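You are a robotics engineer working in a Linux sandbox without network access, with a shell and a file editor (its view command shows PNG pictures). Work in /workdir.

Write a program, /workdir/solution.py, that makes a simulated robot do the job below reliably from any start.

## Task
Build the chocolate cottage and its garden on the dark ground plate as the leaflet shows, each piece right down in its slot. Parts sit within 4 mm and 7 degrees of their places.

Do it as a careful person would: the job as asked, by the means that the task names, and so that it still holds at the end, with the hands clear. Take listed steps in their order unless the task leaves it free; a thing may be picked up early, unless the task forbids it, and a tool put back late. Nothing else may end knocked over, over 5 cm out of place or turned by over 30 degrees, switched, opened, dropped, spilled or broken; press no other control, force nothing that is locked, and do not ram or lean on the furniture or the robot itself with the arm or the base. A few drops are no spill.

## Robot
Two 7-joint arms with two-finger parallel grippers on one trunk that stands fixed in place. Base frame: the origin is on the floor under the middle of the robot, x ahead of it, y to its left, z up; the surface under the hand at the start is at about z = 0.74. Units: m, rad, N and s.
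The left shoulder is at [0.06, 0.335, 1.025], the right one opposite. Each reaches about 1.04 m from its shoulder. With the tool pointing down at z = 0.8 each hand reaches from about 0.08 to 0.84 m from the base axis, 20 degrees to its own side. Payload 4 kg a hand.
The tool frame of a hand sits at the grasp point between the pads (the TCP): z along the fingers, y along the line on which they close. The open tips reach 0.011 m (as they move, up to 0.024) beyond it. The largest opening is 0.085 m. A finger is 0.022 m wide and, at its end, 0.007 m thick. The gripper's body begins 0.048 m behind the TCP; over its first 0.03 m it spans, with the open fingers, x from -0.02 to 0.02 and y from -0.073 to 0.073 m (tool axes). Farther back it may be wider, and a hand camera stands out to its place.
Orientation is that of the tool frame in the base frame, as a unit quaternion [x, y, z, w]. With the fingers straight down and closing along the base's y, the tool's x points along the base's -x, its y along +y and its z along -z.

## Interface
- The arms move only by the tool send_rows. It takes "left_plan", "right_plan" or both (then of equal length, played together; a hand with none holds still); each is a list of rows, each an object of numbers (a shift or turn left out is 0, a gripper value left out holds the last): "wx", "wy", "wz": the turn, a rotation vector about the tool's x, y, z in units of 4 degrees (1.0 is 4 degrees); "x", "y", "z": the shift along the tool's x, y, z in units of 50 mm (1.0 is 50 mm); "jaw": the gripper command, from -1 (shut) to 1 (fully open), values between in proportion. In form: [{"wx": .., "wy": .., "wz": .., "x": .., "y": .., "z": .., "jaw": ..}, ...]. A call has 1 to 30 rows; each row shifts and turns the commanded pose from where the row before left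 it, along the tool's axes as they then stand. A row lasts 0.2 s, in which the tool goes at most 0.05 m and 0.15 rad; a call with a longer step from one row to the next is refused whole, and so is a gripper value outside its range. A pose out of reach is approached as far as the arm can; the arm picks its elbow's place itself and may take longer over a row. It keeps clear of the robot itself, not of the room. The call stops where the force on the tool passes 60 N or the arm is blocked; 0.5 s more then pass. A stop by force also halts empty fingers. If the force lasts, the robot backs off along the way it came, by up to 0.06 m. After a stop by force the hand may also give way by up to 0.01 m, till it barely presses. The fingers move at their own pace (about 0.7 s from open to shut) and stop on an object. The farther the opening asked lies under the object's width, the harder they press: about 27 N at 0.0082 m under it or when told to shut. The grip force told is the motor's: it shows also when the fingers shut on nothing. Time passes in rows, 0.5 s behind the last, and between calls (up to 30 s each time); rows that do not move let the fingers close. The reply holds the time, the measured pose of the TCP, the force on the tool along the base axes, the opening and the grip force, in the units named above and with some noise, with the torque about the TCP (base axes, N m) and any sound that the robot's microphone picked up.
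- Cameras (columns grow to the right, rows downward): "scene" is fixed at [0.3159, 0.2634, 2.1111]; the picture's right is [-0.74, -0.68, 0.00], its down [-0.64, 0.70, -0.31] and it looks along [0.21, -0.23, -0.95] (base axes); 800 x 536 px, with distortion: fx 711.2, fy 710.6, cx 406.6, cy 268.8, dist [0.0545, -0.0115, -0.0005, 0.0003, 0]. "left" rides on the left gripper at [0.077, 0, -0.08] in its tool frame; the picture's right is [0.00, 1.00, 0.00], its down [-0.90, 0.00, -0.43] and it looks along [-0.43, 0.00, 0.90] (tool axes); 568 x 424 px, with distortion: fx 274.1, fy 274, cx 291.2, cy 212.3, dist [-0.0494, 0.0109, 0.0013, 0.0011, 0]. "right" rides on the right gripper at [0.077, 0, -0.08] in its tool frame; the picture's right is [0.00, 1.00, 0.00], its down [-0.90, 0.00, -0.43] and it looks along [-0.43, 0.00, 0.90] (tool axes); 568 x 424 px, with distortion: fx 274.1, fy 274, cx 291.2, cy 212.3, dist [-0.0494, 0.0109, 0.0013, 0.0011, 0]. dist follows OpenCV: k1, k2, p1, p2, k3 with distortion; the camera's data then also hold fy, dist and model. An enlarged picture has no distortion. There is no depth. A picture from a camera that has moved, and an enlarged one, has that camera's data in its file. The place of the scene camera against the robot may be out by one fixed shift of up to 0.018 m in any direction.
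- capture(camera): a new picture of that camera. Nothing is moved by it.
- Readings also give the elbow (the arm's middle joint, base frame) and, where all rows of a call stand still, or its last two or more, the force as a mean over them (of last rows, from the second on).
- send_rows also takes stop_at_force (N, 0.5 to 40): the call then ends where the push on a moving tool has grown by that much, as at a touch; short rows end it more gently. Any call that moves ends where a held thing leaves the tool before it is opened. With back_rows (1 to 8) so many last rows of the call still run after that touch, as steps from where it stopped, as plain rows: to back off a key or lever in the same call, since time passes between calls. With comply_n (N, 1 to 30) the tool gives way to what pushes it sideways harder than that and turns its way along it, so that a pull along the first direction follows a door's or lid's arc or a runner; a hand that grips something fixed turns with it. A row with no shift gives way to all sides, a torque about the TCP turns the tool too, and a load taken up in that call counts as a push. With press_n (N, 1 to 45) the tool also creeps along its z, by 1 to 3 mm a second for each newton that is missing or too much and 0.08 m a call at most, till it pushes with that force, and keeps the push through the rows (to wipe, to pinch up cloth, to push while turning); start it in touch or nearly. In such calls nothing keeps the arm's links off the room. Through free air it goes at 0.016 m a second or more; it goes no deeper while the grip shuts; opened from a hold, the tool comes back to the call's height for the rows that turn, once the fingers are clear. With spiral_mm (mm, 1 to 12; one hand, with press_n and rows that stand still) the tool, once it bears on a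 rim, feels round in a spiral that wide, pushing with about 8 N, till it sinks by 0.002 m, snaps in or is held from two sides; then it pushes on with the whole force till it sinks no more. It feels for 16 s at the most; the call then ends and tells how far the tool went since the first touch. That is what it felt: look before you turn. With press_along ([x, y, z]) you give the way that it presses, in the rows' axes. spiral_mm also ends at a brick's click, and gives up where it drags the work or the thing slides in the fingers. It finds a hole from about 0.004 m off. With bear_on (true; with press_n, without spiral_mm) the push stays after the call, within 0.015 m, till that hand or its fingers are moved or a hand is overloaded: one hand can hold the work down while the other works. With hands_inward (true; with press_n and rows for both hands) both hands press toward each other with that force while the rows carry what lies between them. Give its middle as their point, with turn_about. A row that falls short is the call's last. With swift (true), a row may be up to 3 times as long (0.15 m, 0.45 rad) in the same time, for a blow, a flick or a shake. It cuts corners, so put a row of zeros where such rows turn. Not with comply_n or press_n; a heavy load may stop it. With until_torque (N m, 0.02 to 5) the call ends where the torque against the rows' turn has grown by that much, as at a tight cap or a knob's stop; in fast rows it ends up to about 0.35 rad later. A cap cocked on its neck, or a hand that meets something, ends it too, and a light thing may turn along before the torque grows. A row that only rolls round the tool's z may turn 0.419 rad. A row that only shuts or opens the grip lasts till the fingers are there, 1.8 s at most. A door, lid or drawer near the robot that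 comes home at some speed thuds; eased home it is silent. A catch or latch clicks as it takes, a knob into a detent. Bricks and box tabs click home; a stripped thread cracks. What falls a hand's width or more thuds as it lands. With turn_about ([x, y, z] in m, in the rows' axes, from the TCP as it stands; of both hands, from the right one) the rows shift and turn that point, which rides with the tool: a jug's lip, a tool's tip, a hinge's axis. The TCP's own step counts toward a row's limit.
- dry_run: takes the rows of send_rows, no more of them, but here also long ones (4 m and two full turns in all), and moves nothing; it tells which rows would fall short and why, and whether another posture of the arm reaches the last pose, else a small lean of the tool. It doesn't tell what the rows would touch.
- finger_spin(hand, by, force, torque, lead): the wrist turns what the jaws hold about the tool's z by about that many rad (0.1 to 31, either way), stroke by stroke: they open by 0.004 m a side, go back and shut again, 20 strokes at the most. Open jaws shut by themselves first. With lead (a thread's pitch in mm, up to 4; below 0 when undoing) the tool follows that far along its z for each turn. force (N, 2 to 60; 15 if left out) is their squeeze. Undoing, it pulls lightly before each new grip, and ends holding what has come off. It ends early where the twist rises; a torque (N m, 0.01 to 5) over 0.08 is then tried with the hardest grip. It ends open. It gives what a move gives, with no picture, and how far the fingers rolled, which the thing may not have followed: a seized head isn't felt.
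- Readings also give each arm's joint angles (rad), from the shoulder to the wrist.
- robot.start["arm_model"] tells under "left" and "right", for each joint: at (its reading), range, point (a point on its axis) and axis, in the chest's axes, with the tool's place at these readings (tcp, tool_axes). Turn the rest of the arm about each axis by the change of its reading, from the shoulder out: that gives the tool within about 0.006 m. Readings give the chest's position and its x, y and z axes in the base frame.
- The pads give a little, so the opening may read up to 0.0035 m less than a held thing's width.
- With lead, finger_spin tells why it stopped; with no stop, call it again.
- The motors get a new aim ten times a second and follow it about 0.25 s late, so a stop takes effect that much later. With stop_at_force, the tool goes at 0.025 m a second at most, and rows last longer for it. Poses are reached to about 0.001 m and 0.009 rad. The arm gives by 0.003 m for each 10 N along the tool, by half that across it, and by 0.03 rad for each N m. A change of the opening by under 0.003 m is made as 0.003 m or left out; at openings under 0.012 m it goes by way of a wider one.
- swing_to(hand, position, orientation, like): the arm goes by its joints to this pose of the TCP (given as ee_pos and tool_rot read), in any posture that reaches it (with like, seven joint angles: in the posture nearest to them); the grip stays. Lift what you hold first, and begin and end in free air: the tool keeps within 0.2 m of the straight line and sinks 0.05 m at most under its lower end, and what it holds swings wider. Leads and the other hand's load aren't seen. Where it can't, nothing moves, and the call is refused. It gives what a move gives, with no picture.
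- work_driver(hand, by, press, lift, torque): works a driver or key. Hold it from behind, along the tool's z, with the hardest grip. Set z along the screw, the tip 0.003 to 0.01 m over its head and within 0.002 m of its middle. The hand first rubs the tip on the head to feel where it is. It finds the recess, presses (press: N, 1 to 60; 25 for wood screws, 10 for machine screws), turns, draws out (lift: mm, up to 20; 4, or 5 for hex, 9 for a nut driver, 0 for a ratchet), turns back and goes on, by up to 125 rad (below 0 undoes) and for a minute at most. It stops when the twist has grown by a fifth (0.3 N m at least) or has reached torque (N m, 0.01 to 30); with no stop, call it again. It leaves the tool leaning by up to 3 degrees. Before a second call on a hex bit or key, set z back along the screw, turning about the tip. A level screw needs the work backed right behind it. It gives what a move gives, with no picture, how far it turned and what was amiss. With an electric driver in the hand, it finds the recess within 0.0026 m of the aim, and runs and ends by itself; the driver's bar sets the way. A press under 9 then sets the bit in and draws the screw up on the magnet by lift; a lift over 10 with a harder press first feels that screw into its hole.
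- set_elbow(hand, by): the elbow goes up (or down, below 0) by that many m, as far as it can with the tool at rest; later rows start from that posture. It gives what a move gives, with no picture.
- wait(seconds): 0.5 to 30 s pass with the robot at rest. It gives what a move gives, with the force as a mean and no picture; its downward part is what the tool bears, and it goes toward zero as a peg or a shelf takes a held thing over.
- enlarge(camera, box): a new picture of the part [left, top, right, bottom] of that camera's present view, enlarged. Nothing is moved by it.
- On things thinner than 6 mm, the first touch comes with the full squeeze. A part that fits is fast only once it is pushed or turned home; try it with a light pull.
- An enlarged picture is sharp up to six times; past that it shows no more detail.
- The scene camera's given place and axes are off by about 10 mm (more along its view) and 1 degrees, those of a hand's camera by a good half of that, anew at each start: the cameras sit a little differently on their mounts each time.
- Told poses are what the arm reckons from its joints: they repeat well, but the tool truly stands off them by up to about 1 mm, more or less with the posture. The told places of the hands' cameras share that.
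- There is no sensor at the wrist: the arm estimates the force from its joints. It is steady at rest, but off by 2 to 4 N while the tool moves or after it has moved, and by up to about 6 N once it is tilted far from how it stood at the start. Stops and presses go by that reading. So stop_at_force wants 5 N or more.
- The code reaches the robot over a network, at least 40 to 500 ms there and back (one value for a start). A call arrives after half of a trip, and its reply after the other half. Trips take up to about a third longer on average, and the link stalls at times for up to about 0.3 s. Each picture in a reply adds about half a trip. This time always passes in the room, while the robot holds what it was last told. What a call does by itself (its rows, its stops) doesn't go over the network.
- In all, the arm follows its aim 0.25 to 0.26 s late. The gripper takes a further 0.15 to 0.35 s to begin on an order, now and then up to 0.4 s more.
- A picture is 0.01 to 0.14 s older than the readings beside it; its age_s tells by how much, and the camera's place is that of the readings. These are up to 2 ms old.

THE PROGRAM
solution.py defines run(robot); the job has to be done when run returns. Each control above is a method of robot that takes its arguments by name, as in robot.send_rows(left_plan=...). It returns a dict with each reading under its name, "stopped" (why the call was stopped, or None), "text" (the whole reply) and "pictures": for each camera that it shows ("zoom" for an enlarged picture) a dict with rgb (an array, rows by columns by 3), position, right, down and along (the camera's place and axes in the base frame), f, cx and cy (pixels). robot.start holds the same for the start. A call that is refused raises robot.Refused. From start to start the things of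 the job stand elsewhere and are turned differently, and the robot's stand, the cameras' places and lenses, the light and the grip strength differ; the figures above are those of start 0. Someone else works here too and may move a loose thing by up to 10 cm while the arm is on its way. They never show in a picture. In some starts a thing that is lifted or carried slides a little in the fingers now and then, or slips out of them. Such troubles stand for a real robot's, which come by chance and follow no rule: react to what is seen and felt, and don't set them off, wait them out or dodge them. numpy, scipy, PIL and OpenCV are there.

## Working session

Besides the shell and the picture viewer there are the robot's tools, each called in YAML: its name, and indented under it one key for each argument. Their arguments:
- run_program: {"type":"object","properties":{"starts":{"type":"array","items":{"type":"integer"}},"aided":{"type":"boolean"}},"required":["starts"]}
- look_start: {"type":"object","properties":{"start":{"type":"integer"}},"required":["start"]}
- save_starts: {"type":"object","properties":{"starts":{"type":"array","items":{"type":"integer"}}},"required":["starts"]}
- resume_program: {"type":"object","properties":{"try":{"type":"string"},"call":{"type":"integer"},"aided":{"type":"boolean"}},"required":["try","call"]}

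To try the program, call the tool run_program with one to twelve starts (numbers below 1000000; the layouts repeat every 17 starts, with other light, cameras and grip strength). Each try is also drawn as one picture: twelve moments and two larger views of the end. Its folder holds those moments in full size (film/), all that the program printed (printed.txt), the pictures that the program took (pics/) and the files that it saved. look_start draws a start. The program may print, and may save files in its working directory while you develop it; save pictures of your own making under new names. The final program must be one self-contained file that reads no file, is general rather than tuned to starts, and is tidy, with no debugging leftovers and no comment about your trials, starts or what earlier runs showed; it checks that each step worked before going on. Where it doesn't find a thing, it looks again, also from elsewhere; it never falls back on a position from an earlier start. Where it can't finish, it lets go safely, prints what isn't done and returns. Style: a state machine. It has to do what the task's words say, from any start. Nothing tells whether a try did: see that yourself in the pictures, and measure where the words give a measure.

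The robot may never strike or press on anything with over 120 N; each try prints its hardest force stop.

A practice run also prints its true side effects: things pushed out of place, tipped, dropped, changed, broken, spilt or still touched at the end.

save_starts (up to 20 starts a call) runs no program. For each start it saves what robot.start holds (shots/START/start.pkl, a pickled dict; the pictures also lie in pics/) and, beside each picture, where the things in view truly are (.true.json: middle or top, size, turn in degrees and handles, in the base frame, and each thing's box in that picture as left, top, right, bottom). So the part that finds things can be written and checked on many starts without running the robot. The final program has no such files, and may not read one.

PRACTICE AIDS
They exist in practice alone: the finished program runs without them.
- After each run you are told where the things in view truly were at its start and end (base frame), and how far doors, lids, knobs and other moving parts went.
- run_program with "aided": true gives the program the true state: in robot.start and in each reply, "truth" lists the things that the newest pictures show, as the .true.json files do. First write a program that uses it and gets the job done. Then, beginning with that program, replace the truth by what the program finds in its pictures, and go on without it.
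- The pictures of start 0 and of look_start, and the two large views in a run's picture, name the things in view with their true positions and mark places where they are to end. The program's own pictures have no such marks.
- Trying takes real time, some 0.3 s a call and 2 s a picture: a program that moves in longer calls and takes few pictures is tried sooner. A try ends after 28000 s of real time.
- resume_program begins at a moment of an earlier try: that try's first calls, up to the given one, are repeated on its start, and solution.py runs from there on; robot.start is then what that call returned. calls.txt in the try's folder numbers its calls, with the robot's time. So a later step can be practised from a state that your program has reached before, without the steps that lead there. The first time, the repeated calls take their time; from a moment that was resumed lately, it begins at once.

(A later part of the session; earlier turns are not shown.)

```bash
cd /workdir && cat src/c_arm.py src/d_vision.py
```

```text
# ---------------------------------------------------------------- the arms' kinematics

class Kinematics:
    """One arm, from the model in the start reading."""

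    def __init__(self, hand, start):
        model = start["arm_model"][hand]
        chest = pose(np.array(start["chest axes"]).T, start["chest position"])
        self.side = SIDE[hand]
        self.at, self.limits = np.array(model["at"]), np.array(model["range"])
        self.points, self.axes = apply(chest, np.array(model["point"])), unit(np.array(model["axis"]) @ chest[:3, :3].T)
        self.tool = chest @ pose(Rotation.from_matrix(np.array(model["tool_axes"]).T).as_matrix(), model["tcp"])
        self.shoulder = self.points[1]
        self.span = np.linalg.norm(np.diff(self.points[[1, 3, 5]], axis=0), axis=1).sum()
        self.cross = np.array([np.cross(np.eye(3), a) for a in self.axes])
        self.shunned = []
        self.resting = self.postures([pose(np.diag([-1.0, 1, -1]), (0.4, 0.4 * self.side, 1.02))])[0][1][0]

    def forward(self, q):
        """Tool poses, joint points and joint axes for a batch of postures."""
        q = np.atleast_2d(q) - self.at
        rot, offset = np.tile(np.eye(3), (len(q), 1, 1)), np.zeros((len(q), 3))
        points, axes = [], []
        for K, point, axis, angle in zip(self.cross, self.points, self.axes, q.T[:, :, None, None]):
            points.append(rot @ point + offset)
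            axes.append(rot @ axis)
            rot = rot @ (np.eye(3) + np.sin(angle) * K + (1 - np.cos(angle)) * (K @ K))
            offset = points[-1] - rot @ point
        tools = np.tile(np.eye(4), (len(q), 1, 1))
        tools[:, :3, :3], tools[:, :3, 3] = rot @ self.tool[:3, :3], rot @ self.tool[:3, 3] + offset
        return tools, np.stack(points, 1), np.stack(axes, 1)

    def spare_reach(self, tools):
        """By how much the wrist stays inside the arm's span at these tool poses."""
        wrists = tools[..., :3, 3] - WRIST_BACK * tools[..., :3, 2]
        return self.span - np.linalg.norm(wrists - self.shoulder, axis=-1)

    def solve(self, target, seeds, rounds=30):
        """The postures, one from each seed that gets there, with the tool at the target, or each at its own."""
        q = np.array(np.atleast_2d(seeds), float)
        for _ in range(rounds):
            tools, points, axes = self.forward(q)
            error = np.c_[target[..., :3, 3] - tools[:, :3, 3],
                          0.3 * Rotation.from_matrix(target[..., :3, :3] @ tools[:, :3, :3].transpose(0, 2, 1)).as_rotvec()]
            there = np.linalg.norm(error, axis=1) < 0.5 * MM
            if there.all():
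                break
            J = np.concatenate([np.cross(axes, tools[:, None, :3, 3] - points), 0.3 * axes], axis=2)
            step = (J @ np.linalg.solve(J.transpose(0, 2, 1) @ J + 1e-4 * np.eye(6), error[:, :, None]))[..., 0]
            q += step / np.maximum(1, np.abs(step).max(1, keepdims=True) / 0.5)
        return q[there]

    def strain(self, q):
        """How awkward each posture is; infinite at a joint's end, with the wrist flipped or with the elbow low."""
        q = np.atleast_2d(q)
        room = np.minimum(q - self.limits[:, 0], self.limits[:, 1] - q)
        elbow = self.forward(q)[1][:, 3] - self.shoulder
        cost = (np.maximum(0.6 - room, 0) ** 2).sum(1) * 4 + np.maximum(0.55 - q[:, 5], 0) ** 2 * 12
        cost += 4 * np.maximum(0.04 - self.side * elbow[:, 1], 0) + 3 * np.maximum(0.2 - elbow[:, 2], 0)
        cost += sum(1.2 * (np.abs(q - shunned).max(1) < 0.25) for shunned in self.shunned)
        return np.where((room.min(1) > 0.13) & (q[:, 5] > 0.15) & (elbow[:, 2] > 0.02), cost, np.inf)

    def postures(self, path):
        """Postures at the path's first pose from which the arm can follow it, the easiest first, with their strain."""
        seeds = [(out, 0.7, swivel, 1.3, roll, 1.1, wrist) for out, swivel in ((0.3, 0), (0, -0.6), (-0.3, -1.2))
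                 for roll in (-0.6, 1.2) for wrist in (-2, 0, 2)]
        found = []
        starts = (self.solve(path[0], seeds) + np.pi) % (2 * np.pi) - np.pi
        starts = starts[np.unique(np.round(starts / 0.15), axis=0, return_index=True)[1]] if len(starts) else starts
        for q in starts[np.argsort(self.strain(starts))][:6] if len(starts) else ():
            track = [q]
            for target in path[1:]:
                track += list(self.solve(target, track[-1]))
            strain = self.strain(np.array(track)).max()
            if len(track) == len(path) and np.isfinite(strain):
                found.append((strain, np.array(track)))
        return sorted(found, key=lambda entry: entry[0])

    def rest(self, wrist):
        """The posture in which the arm is out of the way, with this angle of its last joint."""
        return np.r_[self.resting[:6], np.clip(wrist, -2.4, 2.4)]

    def bones(self, q):
        """Points along the arm from the shoulder to the wrist, for a batch of postures."""
        joints = self.forward(q)[1][:, [1, 3, 5]]
        return np.vstack([(joints[:, :2] * (1 - share) + joints[:, 1:] * share).reshape(-1, 3) for share in np.linspace(0, 1, 8)])

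    def limbs(self, q):
        """Upper arm, forearm and wrist as things."""
        tools, points, _ = self.forward(q)
        joints = list(points[0, [1, 3, 5]]) + [apply(tools[0], -0.24 * Z)]
        return [Thing(limb_shape(round(np.linalg.norm(b - a) / MM, -1)), pose(aimed(b - a, X + Y + Z), a))
                for a, b in zip(joints, joints[1:])]


# ---------------------------------------------------------------- fitting models to the edges in pictures

TONES = np.array([(3, 0, 1 / 3), (-3, -3, 1 / 3), (0, 3, 1 / 3)])     # from log colour to two hues and the brightness
DARKNESS = 12                                                         # added to colours before their log is taken


class Sight:
    """A pinhole camera on its mount at a station of the tool, with the things that it may show."""

    def __init__(self, f, centre, size, station, mount, things):
        self.f, self.centre, self.size = float(f), np.array(centre, float), np.array(size)
        self.station, self.mount, self.things = station, mount, things

    @property
    def pose(self):
        return self.station.local @ self.mount.local

    def project(self, points):
        local = apply(inv(self.pose), points)
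        return self.f * local[..., :2] / np.maximum(local[..., 2:], 1e-3) + self.centre, local[..., 2]

    def rays(self, pixels):
        flat = (np.atleast_2d(pixels) - self.centre) / self.f
        return unit(np.c_[flat, np.ones(len(flat))]) @ self.pose[:3, :3].T

    def shows(self, pixels, margin=3):
        return ((pixels >= margin) & (pixels < self.size - 1 - margin)).all(-1)


class View(Sight):
    """A sight with its picture, freed of distortion."""

    def __init__(self, picture, station, mount, things):
        self.rgb = np.asarray(picture["rgb"], np.float32)[..., :3]
        super().__init__(picture["f"], (picture["cx"], picture["cy"]), self.rgb.shape[1::-1], station, mount, things)
        if picture.get("dist") is not None:
            lens = np.array([[self.f, 0, self.centre[0]], [0, picture["fy"], self.centre[1]], [0, 0, 1]])
            plain = lens.copy()
            plain[1, 1] = self.f
            self.rgb = cv2.undistort(self.rgb, lens, np.asarray(picture["dist"], float), None, plain)

    def sample(self, pixels):
        pixels = pixels.astype(np.float32)
        return cv2.remap(self.rgb, pixels[..., 0], pixels[..., 1], cv2.INTER_LINEAR, borderMode=cv2.BORDER_REPLICATE)


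def outline_points(sight, thing, spacing=7):
    """Points along the thing's outlines and creases that face the camera, with their directions in the picture."""
    T = thing.pose
    a, b, n1, n2 = thing.shape.edges.transpose(1, 0, 2)
    to_eye = apply(inv(T), sight.pose[:3, 3]) - a
    front1, front2 = (n1 * to_eye).sum(1) > 0, (n2 * to_eye).sum(1) > 0
    chosen = (front1 != front2) | (front1 & ((n1 * n2).sum(1) < 0.6))
    a, b = apply(T, a[chosen]), apply(T, b[chosen])
    (pa, da), (pb, db) = sight.project(a), sight.project(b)
    length = np.where(np.minimum(da, db) > 0.02, np.linalg.norm(pb - pa, axis=1), 0)
    counts = np.where(length > 2.5, np.clip(length // spacing, 1, 150), 0).astype(int)
    edge = np.repeat(np.arange(len(a)), counts)
    share = (np.arange(len(edge)) - np.repeat(np.cumsum(counts) - counts, counts) + 0.5) / counts[edge]
    points, along = a[edge] + (b - a)[edge] * share[:, None], unit(pb - pa)[edge]
    inside = sight.shows(sight.project(points)[0], 4)
    return points[inside], along[inside]


class Trace:
    """The edges of some things that a sight should show, and what its picture shows across each of them."""

    def __init__(self, sight, traced):
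        self.sight, self.traced, eye = sight, traced, sight.pose[:3, 3]
        outlines = [outline_points(sight, thing) for thing in traced]
        points, along = (np.vstack(v) for v in zip(*outlines))
        owner = np.repeat(np.arange(len(traced)), [len(p) for p, _ in outlines])
        pixels, across = sight.project(points)[0], along[:, ::-1] * [-1, 1]
        rays = sight.rays(np.vstack([pixels + aside * across for aside in (0, -0.9, 0.9, -3.2, 3.2)]))
        things = traced + [thing for thing in sight.things if thing not in traced]
        depth, colour, normal = [np.split(v, 5) for v in cast(things, eye, rays)]
        seen = depth[0] > np.linalg.norm(points - eye, axis=1) - 0.25 * MM
        contrast = np.log((PALETTE[colour[2]] + DARKNESS) / (PALETTE[colour[1]] + DARKNESS)) @ TONES
        jump = np.abs(np.minimum(depth[1], 9) - np.minimum(depth[2], 9)) > 6 * MM
        plain = contrast.any(1) & (colour[1] == colour[3]) & (colour[2] == colour[4])
        keep = seen & (contrast.any(1) | jump | ((normal[1] * normal[2]).sum(1) < 0.6))
        self.points, self.owner, self.pixels, self.along, self.across, self.contrast, self.plain = (
            v[keep] for v in (points, owner, pixels, along, across, contrast, plain))
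        self.per_mm = sight.f * MM / sight.project(self.points)[1]
        self.noise = np.hypot(0.5, 0.12 * self.per_mm)

    def rates(self, frames):
        """By how many pixels each edge moves across itself for a change of each frame."""
        sight = self.sight
        aside = ((self.pixels - sight.centre) * self.across).sum(1) / sight.f
        pull = (np.c_[self.across, -aside] * (self.per_mm / MM)[:, None]) @ sight.pose[:3, :3].T
        columns = []
        for frame in frames:
            riding = np.array([frame in thing.chain for thing in self.traced], float)[self.owner]
            T = (sight.pose if frame is sight.mount else frame.pose) @ frame.pivot
            rates = np.c_[pull @ T[:3, :3], np.cross(self.points - T[:3, 3], pull) @ T[:3, :3]]
            columns.append(rates * (riding - (frame in (sight.station, sight.mount)))[:, None])
        return np.hstack(columns)

    def scan(self, reach):
        """Strength (0 to 1, at peaks only) and exact offset of the picture's edges across each model edge."""
        steps = np.arange(-reach - 3, reach + 4)
        ray = self.pixels[:, None] + steps[None, :, None] * self.across[:, None]
        profile = np.mean([self.sight.sample(ray + k * self.along[:, None]) for k in (-2, -1, 0, 1, 2)], axis=0)
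        smooth, gradient = gaussian_filter1d(profile, 1.0, axis=1) + DARKNESS, gaussian_filter1d(profile, 1.0, axis=1, order=1)
        slope, level = (gradient / smooth) @ TONES, smooth.mean(2)
        hue_step, light_step = np.linalg.norm(self.contrast[:, :2], axis=1, keepdims=True), self.contrast[:, 2:]
        hue = (slope[..., :2] * unit(self.contrast[:, None, :2])).sum(2)
        light = np.where(np.abs(light_step) > 0.7, slope[..., 2] * np.sign(light_step), np.abs(slope[..., 2]))
        trust = hue_step / (hue_step + np.abs(light_step) + 0.15)       # shadows change the light, but not the hue
        rise = trust * hue + (1 - trust) * np.where(trust > 0.7, np.minimum(light, 3 * hue), light)
        faint = np.maximum(0.06 * (trust * hue_step + (1 - trust) * np.abs(light_step)), 0.012 + 2.5 / level)
        before, here, after = (np.linalg.norm(gradient[:, k:k - 6], axis=2) for k in (2, 3, 4))
        peak = (here >= before) & (here > after) & (rise[:, 3:-3] > 0) & self.sight.shows(ray[:, 3:-3], 1)
        strength = np.where(peak, (rise ** 2 / (rise ** 2 + faint ** 2))[:, 3:-3], 0)
        fine = np.where(peak, (before - after) / np.minimum(2 * (before - 2 * here + after), -1e-6), 0)
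        return strength * np.where(self.plain, 1, 0.5)[:, None], steps[3:-3] + fine


def trace_all(views, traced):
    return [trace for trace in (Trace(view, traced) for view in views) if len(trace.points)]


def best_step(rates, strength, now, spread):
    """Cross-entropy search for the change that lays the most model edges on edges of the pictures."""
    rng = np.random.default_rng(0)
    some = rng.permutation(len(rates))[:600]
    rates, strength = rates[some], strength[some]
    rows, reach = np.arange(len(rates)), strength.shape[1] // 2
    best, centre, root = np.zeros(len(now)), np.zeros(len(now)), np.diag(1.3 * spread)
    offsets = np.arange(2 * reach + 1)
    for _ in range(6):
        blur = max(1.2, 0.22 * np.median(np.linalg.norm(rates @ root, axis=1)))
        kernel = np.exp(-0.5 * (np.subtract.outer(offsets, offsets) / blur) ** 2)
        table = np.zeros((len(rates), 2 * reach + 3), np.float32)
        for k in offsets:
            table[:, k + 1] = (strength * kernel[k]).max(1)
        tries = np.vstack([best, centre + rng.standard_normal((1200, len(now))) @ root.T])
        cells = np.clip(np.rint(tries @ rates.T).astype(int) + reach + 1, 0, 2 * reach + 2)
        score = table[rows, cells].mean(1) - 0.002 * (((tries + now) / spread) ** 2).sum(1)
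        elite = tries[np.argsort(-score)[:50]]
        best, centre = elite[0], elite[:15].mean(0)
        root = np.linalg.cholesky(np.cov(elite.T) + np.diag((0.02 * spread) ** 2))
    return best


def fit(views, frames, traced, searches=1, rounds=2):
    """Changes the freed frames till the traced things lie on the pictures' edges: by wide searches, then finely."""
    spread = np.concatenate([frame.spread for frame in frames])
    for wide in [True] * searches + [False] * rounds:
        traces = trace_all(views, traced)
        if not traces:
            return
        rates, noise = np.vstack([t.rates(frames) for t in traces]), np.concatenate([t.noise for t in traces])
        reach = int(np.clip(3 * np.percentile(np.linalg.norm(rates * spread, axis=1), 90), 8, 80)) if wide else 8
        strength, offset = (np.vstack(v) for v in zip(*[t.scan(reach) for t in traces]))
        now = np.concatenate([frame.change for frame in frames])
        step = best_step(rates, strength, now, spread) if wide else np.zeros(len(now))
        for slack in (5, 3.5, 2.5, 2, 1.5, 1.5):
            miss = offset - (rates @ step)[:, None]
            belief = strength * np.exp(-0.5 * (miss / (slack * noise)[:, None]) ** 2)
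            pick = np.arange(len(rates)), belief.argmax(1)
            weighted = rates.T * (belief[pick] / (3 * noise) ** 2)
            step = np.linalg.solve(weighted @ rates + np.diag(spread ** -2.0), weighted @ offset[pick] - now / spread ** 2)
        for frame, change in zip(frames, step.reshape(-1, 6)):
            frame.change = frame.change + change


def agreement(views, traced):
    """The share of the things' plain colour edges that the pictures show, and how many there should be."""
    hits = []
    for trace in trace_all(views, traced):
        strength, offset = trace.scan(5)
        close = np.abs(offset) < (1.2 + 0.35 * trace.per_mm)[:, None]
        hits += list(((strength * close).max(1) > 0.3)[trace.plain])
    return (float(np.mean(hits)) if hits else 0.0), len(hits)


def support(views, traced):
    """The agreement, which counts for less where few edges show."""
    share, count = agreement(views, traced)
    return share * min(count / 20, 1)


def refind(views, thing, doubts):
    """Fits a freed thing under ever wider doubts (price, spread, turn about y); gives the price of the one borne out."""
    verdicts, base = [], thing.base
    for price, spread, degrees in doubts:
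        if not verdicts or max(verdict[0] for verdict in verdicts) < 0.93 - price:
            thing.base, thing.change = base @ thing.pivot @ turn(Y, degrees) @ inv(thing.pivot), np.zeros(6)
            fit(views, [thing.allow(spread)], [thing], searches=1 + (price > 0.1) + (price > 0.2))
            share = support(views, [thing])
            if not verdicts or share > 0.5 + price:
                verdicts.append((share - price, price, thing.base, thing.change, thing.spread))
    _, price, thing.base, thing.change, thing.spread = max(verdicts, key=lambda verdict: verdict[0])
    return price


def exposure(sight, things):
    """The share of the things' edges that nothing else hides."""
    bare = Sight(sight.f, sight.centre, sight.size, sight.station, sight.mount, [])
    return len(Trace(sight, things).points) / max(len(Trace(bare, things).points), 1)


def information(sight, thing):
    """How much a sight would tell about the freed thing's pose."""
    trace = Trace(sight, [thing])
    rates = trace.rates([thing])
    weight = np.clip(np.linalg.norm(trace.contrast, axis=1), 0.05, np.where(trace.plain, 1, 0.3))
    return (rates.T * weight / (3 * trace.noise) ** 2) @ rates
```

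```bash
cd /workdir && cat src/d_vision2.py src/d_vision3.py src/e_rig.py
```

```text
# ---------------------------------------------------------------- finding things by their colours

BENCH = np.array([(0.42, -0.72), (1.06, 0.72)])
SHADES = [COLOUR_ID[name] for name in ("dark", "milk", "black", "slot")]


def tones(rgb):
    """Two hues and the brightness, on log scales."""
    rgb = np.log(np.concatenate([rgb, rgb.mean(-1, keepdims=True)], axis=-1) + 4)
    return np.stack([rgb[..., 0] - rgb[..., 1], rgb[..., 2] - rgb[..., 1], rgb[..., 3]], axis=-1)


def unlikeness(seen, colour):
    """How unlike a colour of the palette these tones are; shade and paleness count for little."""
    known = tones(PALETTE[colour])
    off, strength, way = seen - known, np.hypot(*known[:2]), unit(known[:2] + 1e-6)
    grain = 0.015 + 0.01 * np.exp(np.log(PALETTE[0, 0]) - seen[..., 2])
    along, across = grain + 0.22 * strength, grain + 0.06 * strength
    light = off[..., 2] / np.where(off[..., 2] < 0, 0.5, 0.28)
    return ((off[..., :2] @ way / along) ** 2 + (off[..., :2] @ (way[::-1] * (1, -1)) / across) ** 2 + light ** 2
            + 2 * np.log(along * across / 0.025 ** 2))


@lru_cache(maxsize=4)
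def colour_classes(view):
    """For each pixel the nearest colour of the palette, judged against the bright grey of the table."""
    seen = tones(cv2.GaussianBlur(view.rgb, (0, 0), 0.9))
    bright = seen[seen[..., 2] > np.percentile(seen[..., 2], 97) - 0.5]
    grey = bright[np.argsort(np.hypot(*bright[:, :2].T))[:len(bright) // 2]]
    seen += tones(PALETTE[0]) - np.median(grey, axis=0)
    colours = np.array([colour for name, colour in COLOUR_ID.items() if name not in ("robot", "slot")])
    return colours[np.argmin([unlikeness(seen, colour) for colour in colours], axis=0)]


def draw(sight, things, shrink=1):
    """The things' colours as the sight would show them, -1 elsewhere."""
    canvas = np.full(tuple(-(-sight.size[::-1] // shrink)), -1, np.int16)
    to_camera, patches = inv(sight.pose), []
    for thing in things:
        T = thing.pose
        for s in thing.shape.bulk:
            local = apply(to_camera @ T, s.points)
            if local[:, 2].min() > 0.01:
                pixels = (sight.f * local[:, :2] / local[:, 2:] + sight.centre) / shrink
                patches.append((apply(T, s.points)[:, 2].max(), s.colour, np.clip(pixels, -4000, 4000)))
    for _, colour, pixels in sorted(patches, key=lambda patch: patch[0]):
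        cv2.fillConvexPoly(canvas, cv2.convexHull(np.rint(pixels * 4).astype(np.int32)), colour, cv2.LINE_8, 2)
    return canvas


def on_level(sight, pixel, z):
    eye, ray = sight.pose[:3, 3], sight.rays(np.array(pixel, float))[0]
    return eye + ray * (z - eye[2]) / min(ray[2], -0.05)


def blobs(view, shape):
    """The picture's colour classes, the pixels that known things may account for, and blobs of the shape's colours."""
    colours = [s.colour for s in sorted(shape.bulk, key=lambda s: -np.prod(s.high - s.low))]
    colours = colours[:1] + [c for c in colours if c != COLOUR_ID["cream"]]
    classes, shades = colour_classes(view), SHADES * (COLOUR_ID["dark"] in colours)
    classes = np.where(np.isin(classes, shades), COLOUR_ID["dark"], classes)
    known = np.isin(draw(view, view.things), colours + shades + [COLOUR_ID["black"], COLOUR_ID["robot"]])
    known = cv2.dilate(known.astype(np.uint8), np.ones((5, 5), np.uint8)) > 0
    wanted = cv2.morphologyEx((np.isin(classes, colours) & ~known).astype(np.uint8), cv2.MORPH_OPEN, np.ones((2, 2), np.uint8))
    _, labels, stats, _ = cv2.connectedComponentsWithStats(wanted)
    hulls = [cv2.convexHull(cv2.findNonZero((labels == k).astype(np.uint8))) for k in np.argsort(-stats[1:, 4])[:25] + 1]
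    return classes, known, [cv2.fillConvexPoly(np.zeros(labels.shape, np.uint8), hull, 1) > 0 for hull in hulls]


def guesses(view, kind, level):
    """For each blob that the kind may be, resting as usual on the table, the poses that cover it best; the likeliest first."""
    shape, found = kind.shape, []
    classes, known, areas = blobs(view, shape)
    shrink = 2 if shape.radius > 0.06 else 1
    classes, shown = classes[::shrink, ::shrink], ~known[::shrink, ::shrink]

    def centre(mask, z):
        moments = cv2.moments(mask.astype(np.uint8))
        return on_level(view, np.array([moments["m10"], moments["m01"]]) / max(moments["m00"], 1) * shrink, z)

    for area in (area[::shrink, ::shrink] & shown for area in areas):
        spot, covers = centre(area, level), []
        if area.sum() < 12 or (spot[:2] < BENCH[0]).any() or (spot[:2] > BENCH[1]).any():
            continue
        for heading in np.arange(0, 360 / kind.turns, 15):
            T = kind.resting(kind.rests[0], heading, level)
            middle = apply(T, shape.middle)
            target = centre(area, middle[2])
            T = shift(target - middle) @ T
            cover = (draw(view, [Thing(shape, T)], shrink) >= 0) & shown
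            if not 0.25 < area.sum() / max(cover.sum(), 1) < 3:
                break
            T = shift(target - centre(cover, middle[2])) @ T
            drawn = draw(view, [Thing(shape, T)], shrink)
            cover = (drawn >= 0) & shown
            covers.append((((cover & area).sum() + (cover & (drawn == classes)).sum()) / 2 / (cover | area).sum(), T))
        covers.sort(key=lambda entry: -entry[0])
        if covers and covers[0][0] > 0.35:
            found.append((covers[0][0], [T for share, T in covers[:6] if share > covers[0][0] - 0.12]))
    return [poses for _, poses in sorted(found, key=lambda entry: -entry[0])]


# ---------------------------------------------------------------- finding a fallen piece, however it lies

STRANGE = 17        # the unlikeness above which a pixel is taken to show something else altogether


class Evidence:
    """How much each pixel of a view speaks for a colour, against the one that the known things would show there."""

    def __init__(self, view, colours):
        self.f, self.centre, self.to_camera = view.f / 2, (view.centre - 0.5) / 2, inv(view.pose)
        self.size = view.size // 2
        seen = tones(cv2.resize(view.rgb[:2 * self.size[1], :2 * self.size[0]], self.size, interpolation=cv2.INTER_AREA))
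        rays = view.rays(np.indices(self.size[::-1])[::-1].reshape(2, -1).T * 2 + 0.5)
        depth, expected, _ = (v.reshape(seen.shape[:2] + v.shape[1:]) for v in cast(view.things, view.pose[:3, 3], rays))
        self.depth = (depth.ravel() * (rays @ view.pose[:3, 2])).astype(np.float32)
        plain = ~np.isin(expected, [COLOUR_ID["black"], COLOUR_ID["robot"]])
        seen = seen - np.median((seen - tones(PALETTE)[expected])[plain if plain.any() else ~plain], axis=0)
        usual = np.full(expected.shape, STRANGE)
        for colour in np.unique(expected):
            near = cv2.dilate((expected == colour).astype(np.uint8), np.ones((3, 3), np.uint8)) > 0
            usual[near] = np.minimum(usual[near], unlikeness(seen[near], colour))
        self.gains = np.zeros((len(PALETTE), usual.size), np.float32)
        for colour in colours:
            self.gains[colour] = np.tanh((usual - unlikeness(seen, colour)) / 4).ravel()

    def at(self, local, colours):
        """The gain at points in the camera's frame, and whether the view shows them at all."""
        depth = np.maximum(local[..., 2], 0.01)
        u, v = (np.rint(self.f * local[..., k] / depth + self.centre[k]).astype(int) for k in (0, 1))
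        inside = (u >= 0) & (u < self.size[0]) & (v >= 0) & (v < self.size[1])
        cells = np.where(inside, v * self.size[0] + u, 0)
        shown = inside & (depth < self.depth[cells] + 2 * MM)
        return self.gains[colours, cells] * shown, shown

    def score(self, poses, points, normals, colours):
        """For each pose of the speckle, the gain summed over the area that it would cover."""
        poses = (self.to_camera @ poses).astype(np.float32)
        local = swept(points.astype(np.float32), poses)
        facing = np.maximum(-(unit(poses[:, :3, 3])[:, None] @ poses[:, :3, :3])[:, 0] @ normals.T, 0)
        return (self.at(local, colours)[0] * facing).mean(1)


def jolted(poses, pivot, sizes, rng):
    """The poses, each shifted and turned about its pivot at random."""
    rots = Rotation.from_rotvec(rng.normal(0, sizes[1], (len(poses), 3))).as_matrix()
    out = poses.copy()
    out[:, :3, :3] = rots @ poses[:, :3, :3]
    out[:, :3, 3] += apply(poses, pivot) - apply(out, pivot) + rng.normal(0, sizes[0], (len(poses), 3))
    return out


def likely_poses(views, kind, low, high):
    """Distinct poses in this box of space at which the kind explains the views' odd colours, the best first."""
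    shape, rng = kind.shape, np.random.default_rng(0)
    points, normals, colours = shape.speckle
    evidence = [Evidence(view, np.unique(colours)) for view in views]

    def score(poses, count):
        sunk = np.clip((low[2] - swept(shape.corners[::3], poses)[..., 2].min(1)) / (20 * MM) - 0.1, 0, 1)
        return sum(e.score(poses, points[:count], normals[:count], colours[:count]) for e in evidence) / len(views) - 0.2 * sunk

    def improve(poses, sizes, count):
        for size in sizes:
            tries = np.concatenate([poses[:, None], jolted(np.repeat(poses, 23, axis=0), shape.middle, (
                size * shape.radius * 0.5, size), rng).reshape(-1, 23, 4, 4)], axis=1)
            scores = score(tries.reshape(-1, 4, 4), count).reshape(len(poses), -1)
            poses = tries[np.arange(len(poses)), scores.argmax(1)]
        kept, cloud = [], swept(points[:60], poses)
        for k in np.argsort(-scores.max(1)):
            alike = swept(points[:60], poses[k] @ kind.symmetries)
            if all(np.linalg.norm(alike - cloud[j], axis=2).mean(1).min() > 0.15 * shape.radius for j in kept):
                kept.append(k)
        return poses[kept]

    spots = rng.uniform(low, high, (300000, 3))
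    anchors = rng.integers(len(points), size=len(spots))
    gains, shown = np.sum([e.at(apply(e.to_camera, spots), colours[anchors]) for e in evidence], axis=0)
    chosen = np.repeat(np.argsort(-gains / (shown + 1.5))[:1500], 8)
    poses = np.tile(np.eye(4), (len(chosen), 1, 1))
    lying = Rotation.from_euler("xz", np.c_[rng.choice((0, 90, 180, 270), len(poses)), rng.uniform(0, 360, len(poses))], True)
    poses[:, :3, :3] = np.where(rng.random((len(poses), 1, 1)) < 0.4, lying.as_matrix(), Rotation.random(len(poses), rng).as_matrix())
    poses[:, :3, 3] = spots[chosen] - np.einsum("kij,kj->ki", poses[:, :3, :3], points[anchors[chosen]])
    poses = improve(poses[np.argsort(-score(poses, 80))[:80]], np.geomspace(0.3, 0.1, 8), 120)[:6]
    flips = [shift(shape.middle) @ turn(axis, degrees) @ shift(-shape.middle) for axis in (X, Y, Z) for degrees in (90, 180, 270)]
    poses = improve(np.array([T @ flip for T in poses for flip in [np.eye(4)] + flips]), np.geomspace(0.2, 0.06, 8), 200)[:12]
    poses = improve(poses, np.geomspace(0.1, 0.015, 16), 500)
    return list(zip(score(poses, 500), poses))


# ---------------------------------------------------------------- the robot

# Doubts about a held piece's known place, in the tool's axes: once it was seen there, as gripped, and after slides.
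SLIPS = [(0, (0.3, 0.2, 0.3, 0.25, 0.3, 0.25), 0), (0.07, (1.3, 0.6, 1.3, 0.6, 1.3, 0.6), 0), (0.14, (3, 0.8, 3, 1, 5, 1), 0),
         *((0.21, (8, 1, 8, 2, 14, 2), degrees) for degrees in (0, 25, -25, 50, -50))]
FAINT_GRIP, GENTLE_GRIP = 0.35, 1.1     # N: a soft piece is felt at all, and is held well enough


class Setback(Exception):
    """A step did not work out."""


class Refusal(Setback):
    """The robot refused a call."""


def camera_pose(picture):
    axes = np.c_[picture["right"], picture["down"], picture["along"]]
    return pose(Rotation.from_matrix(axes).as_matrix(), picture["position"])


class Rig:
    """The robot with its latest readings."""

    def __init__(self, robot):
        self.robot, self.reading = robot, robot.start

    def call(self, control, **arguments):
        try:
            reply = getattr(self.robot, control)(**arguments)
        except self.robot.Refused as refusal:
            raise Refusal(f"{control} was refused: {refusal}")
        if "left_ee_pos" in reply:
            self.reading = reply
        return reply


class Arm:
    """One arm with its hand, its camera and what it holds."""

    def __init__(self, rig, hand):
        self.rig, self.hand, self.side = rig, hand, SIDE[hand]
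        self.model = Kinematics(hand, rig.reading)
        first = rig.reading["pictures"][hand]
        self.lens = first["f"], np.array([first["cx"], first["cy"]]), np.array(first["rgb"].shape[1::-1])
        self.nominal = inv(pose(self.model.tool[:3, :3], self.read("ee_pos"))) @ camera_pose(first)
        self.mount, self.station = Frame(self.nominal), Frame(self.tool)
        self.load, self.width, self.slips, self.asked = None, 0, SLIPS, FULL_OPENING
        self.way_out = None

    def read(self, name):
        return np.array(self.rig.reading[f"{self.hand}_{name}"], float)

    @property
    def tool(self):
        return pose(Rotation.from_quat(self.read("tool_rot")).as_matrix(), self.read("ee_pos"))

    @property
    def opening(self):
        return float(self.read("opening"))

    @property
    def joints(self):
        return self.read("joint angles")

    @property
    def body(self):
        """The hand, the limbs and the load as things."""
        return [Thing(hand_at(self.opening), self.tool)] + self.model.limbs(self.joints) + [self.load] * bool(self.load)

    @property
    def outline(self):
        """Points of the hand and its load, in the tool's frame."""
        hand = hand_at(self.opening)
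        load = [apply(self.load.local, self.load.shape.skin[::2])] if self.load else []
        return np.vstack([hand.corners, hand.skin[::4]] + load)

    @property
    def envelope(self):
        """The outline, with the load also as it may come to hang."""
        return np.vstack([self.outline] + ([sway(self.load.shape, self.load.local, self.width)] if self.load else []))

    def forearm_at(self, tool):
        """About where the forearm and the wrist would be with the tool at a pose near this one."""
        return [Thing(limb.shape, tool @ inv(self.tool) @ limb.pose) for limb in self.model.limbs(self.joints)[1:]]

    def stand_at(self, tool):
        self.station = Frame(tool)
        if self.load:
            self.load.parent = self.station

    def told(self, tool):
        """The pose to ask for, so that the tool comes to this one as the last fit has it."""
        return self.tool @ inv(self.station.local) @ tool

    def move(self, control, **arguments):
        """Gives the reason if the robot stopped short."""
        stopped = self.rig.call(control, **arguments)["stopped"]
        self.stand_at(self.tool)
        if self.load and not self.load.kind.soft and not self.holds(self.load.kind):
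            raise Setback(f"the {self.load.kind.name} slipped out of the {self.hand} hand")
        return stopped

    def follow(self, poses, **options):
        rows = []
        for A, B in zip([self.tool] + poses, poses):
            step = untwist(inv(A) @ B) / np.repeat([0.05, 4 * DEG], 3)
            rows.append(dict(zip(("x", "y", "z", "wx", "wy", "wz"), map(float, step))))
        for first in range(0, len(rows), 30):
            stopped = self.move("send_rows", **{self.hand + "_plan": rows[first:first + 30]}, **options)
            if stopped:
                return stopped
        return None

    def go(self, *targets, pace=0.03, **options):
        """Goes straight through the targets, where nothing should be in the way."""
        legs = [line(A, B, pace) for A, B in zip((self.tool,) + targets, targets) if not np.allclose(A, B)]
        stopped = self.follow(sum(legs, []), **options)
        if stopped:
            raise Setback(f"the {self.hand} arm was stopped: {stopped}")

    def settle(self, target, within=0.7 * MM, tries=2):
        for _ in range(tries):
            distance, angle = gap(self.tool, target)
            if distance > within or angle > 0.6 * DEG:
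                self.go(blend(self.tool, target, 0.8), pace=4 * MM)

    def withdraw(self):
        """Leaves a narrow place by its way out: an empty hand steps back by so much, then it rises to such a height."""
        if self.way_out:
            back, top = self.way_out
            self.way_out = 0, top
            off = self.tool @ shift(-Z * (0 if self.load else back))
            rise = max(top - off[2, 3], 0)
            self.go(off, raised(off, min(rise, 0.02)), pace=6 * MM)
            if rise > 0.02:
                self.go(raised(off, rise))
            self.way_out = None

    def swing(self, target, posture):
        stopped = self.move("swing_to", hand=self.hand, position=target[:3, 3].tolist(), like=posture.tolist(),
                            orientation=Rotation.from_matrix(target[:3, :3]).as_quat().tolist())
        if stopped:
            raise Setback(f"the {self.hand} arm was stopped: {stopped}")

    def set_jaws(self, opening):
        opening = float(np.clip(opening, 0, FULL_OPENING))
        if opening != self.asked:
            self.asked = opening
            self.move("send_rows", **{self.hand + "_plan": [{"jaw": 2 * opening / FULL_OPENING - 1}]})

    def pressure(self):
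        """The grip force, as the mean of a few readings."""
        return np.mean([self.rig.call("wait", seconds=0.5)[f"{self.hand}_gripper_force"] for _ in range(3)])

    def holds(self, kind):
        return self.pressure() > FAINT_GRIP if kind.soft else self.opening > self.asked + 0.6 * MM

    def grip(self, piece, way):
        for count, squeeze in enumerate(piece.kind.squeezes):
            if count:
                self.set_jaws(way.width + 2 * RELEASE_GAP)
            self.set_jaws(way.width - squeeze * MM)
            if piece.kind.soft and self.pressure() > GENTLE_GRIP:
                break
        if not self.holds(piece.kind) or self.opening > way.width + 2.5 * MM:
            found = self.opening
            self.set_jaws(way.width + 2 * PICK_GAP)
            raise Setback(f"the jaws closed to {found / MM:.1f} mm on the {piece.kind.name}")
        piece.put(self.station.pose @ inv(way.grip), self.station)
        self.load, self.width, self.slips = piece, way.width, SLIPS[1:]
        self.note_grip()

    def note_grip(self):
        """Takes the load's present place as the one from which it may slide, and turn about the pads."""
        self.load.free(np.zeros(6), inv(self.load.local) @ pad_middle(self.width))

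    def let_go(self, gap_):
        self.load = None
        self.set_jaws(self.width + 2 * gap_)

    def set_down(self, tool):
        """Lowers the load till it touches, about at this pose of the tool, and lets it go."""
        piece = self.load
        self.go(raised(tool, self.tool[2, 3] - tool[2, 3]))
        self.follow(line(self.tool, raised(tool, 0.012), 4 * MM) + line(raised(tool, 0.012), raised(
            tool, -3 * MM * (not piece.kind.soft)), 2 * MM), stop_at_force=6)
        piece.put(piece.pose)
        self.let_go(PICK_GAP)

    def sight(self, tool, things, zoom=1):
        """What the camera would see with the tool at this pose."""
        return Sight(*(zoom * v for v in self.lens), Frame(tool), self.mount, things)

    def view(self, things, around=None):
        """A new picture; given points, it is enlarged as far as it still shows them."""
        sight = self.sight(self.tool, things)
        pixels = np.clip(sight.project(around)[0], 0, sight.size) if around is not None else np.array([(0, 0), sight.size])
        half = sight.size / 2 * max(0.18, (np.ptp(pixels, axis=0) / sight.size).max())
        if half[0] > 0.43 * sight.size[0]:
            picture = self.rig.call("capture", camera=self.hand)["pictures"][self.hand]
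        else:
            middle = np.clip((pixels.min(0) + pixels.max(0)) / 2, half, sight.size - half)
            box_ = np.r_[middle - half, middle + half].round().tolist()
            picture = self.rig.call("enlarge", camera=self.hand, box=box_)["pictures"]["zoom"]
        self.stand_at(camera_pose(picture) @ inv(self.nominal))
        return View(picture, self.station, self.mount, things)
```

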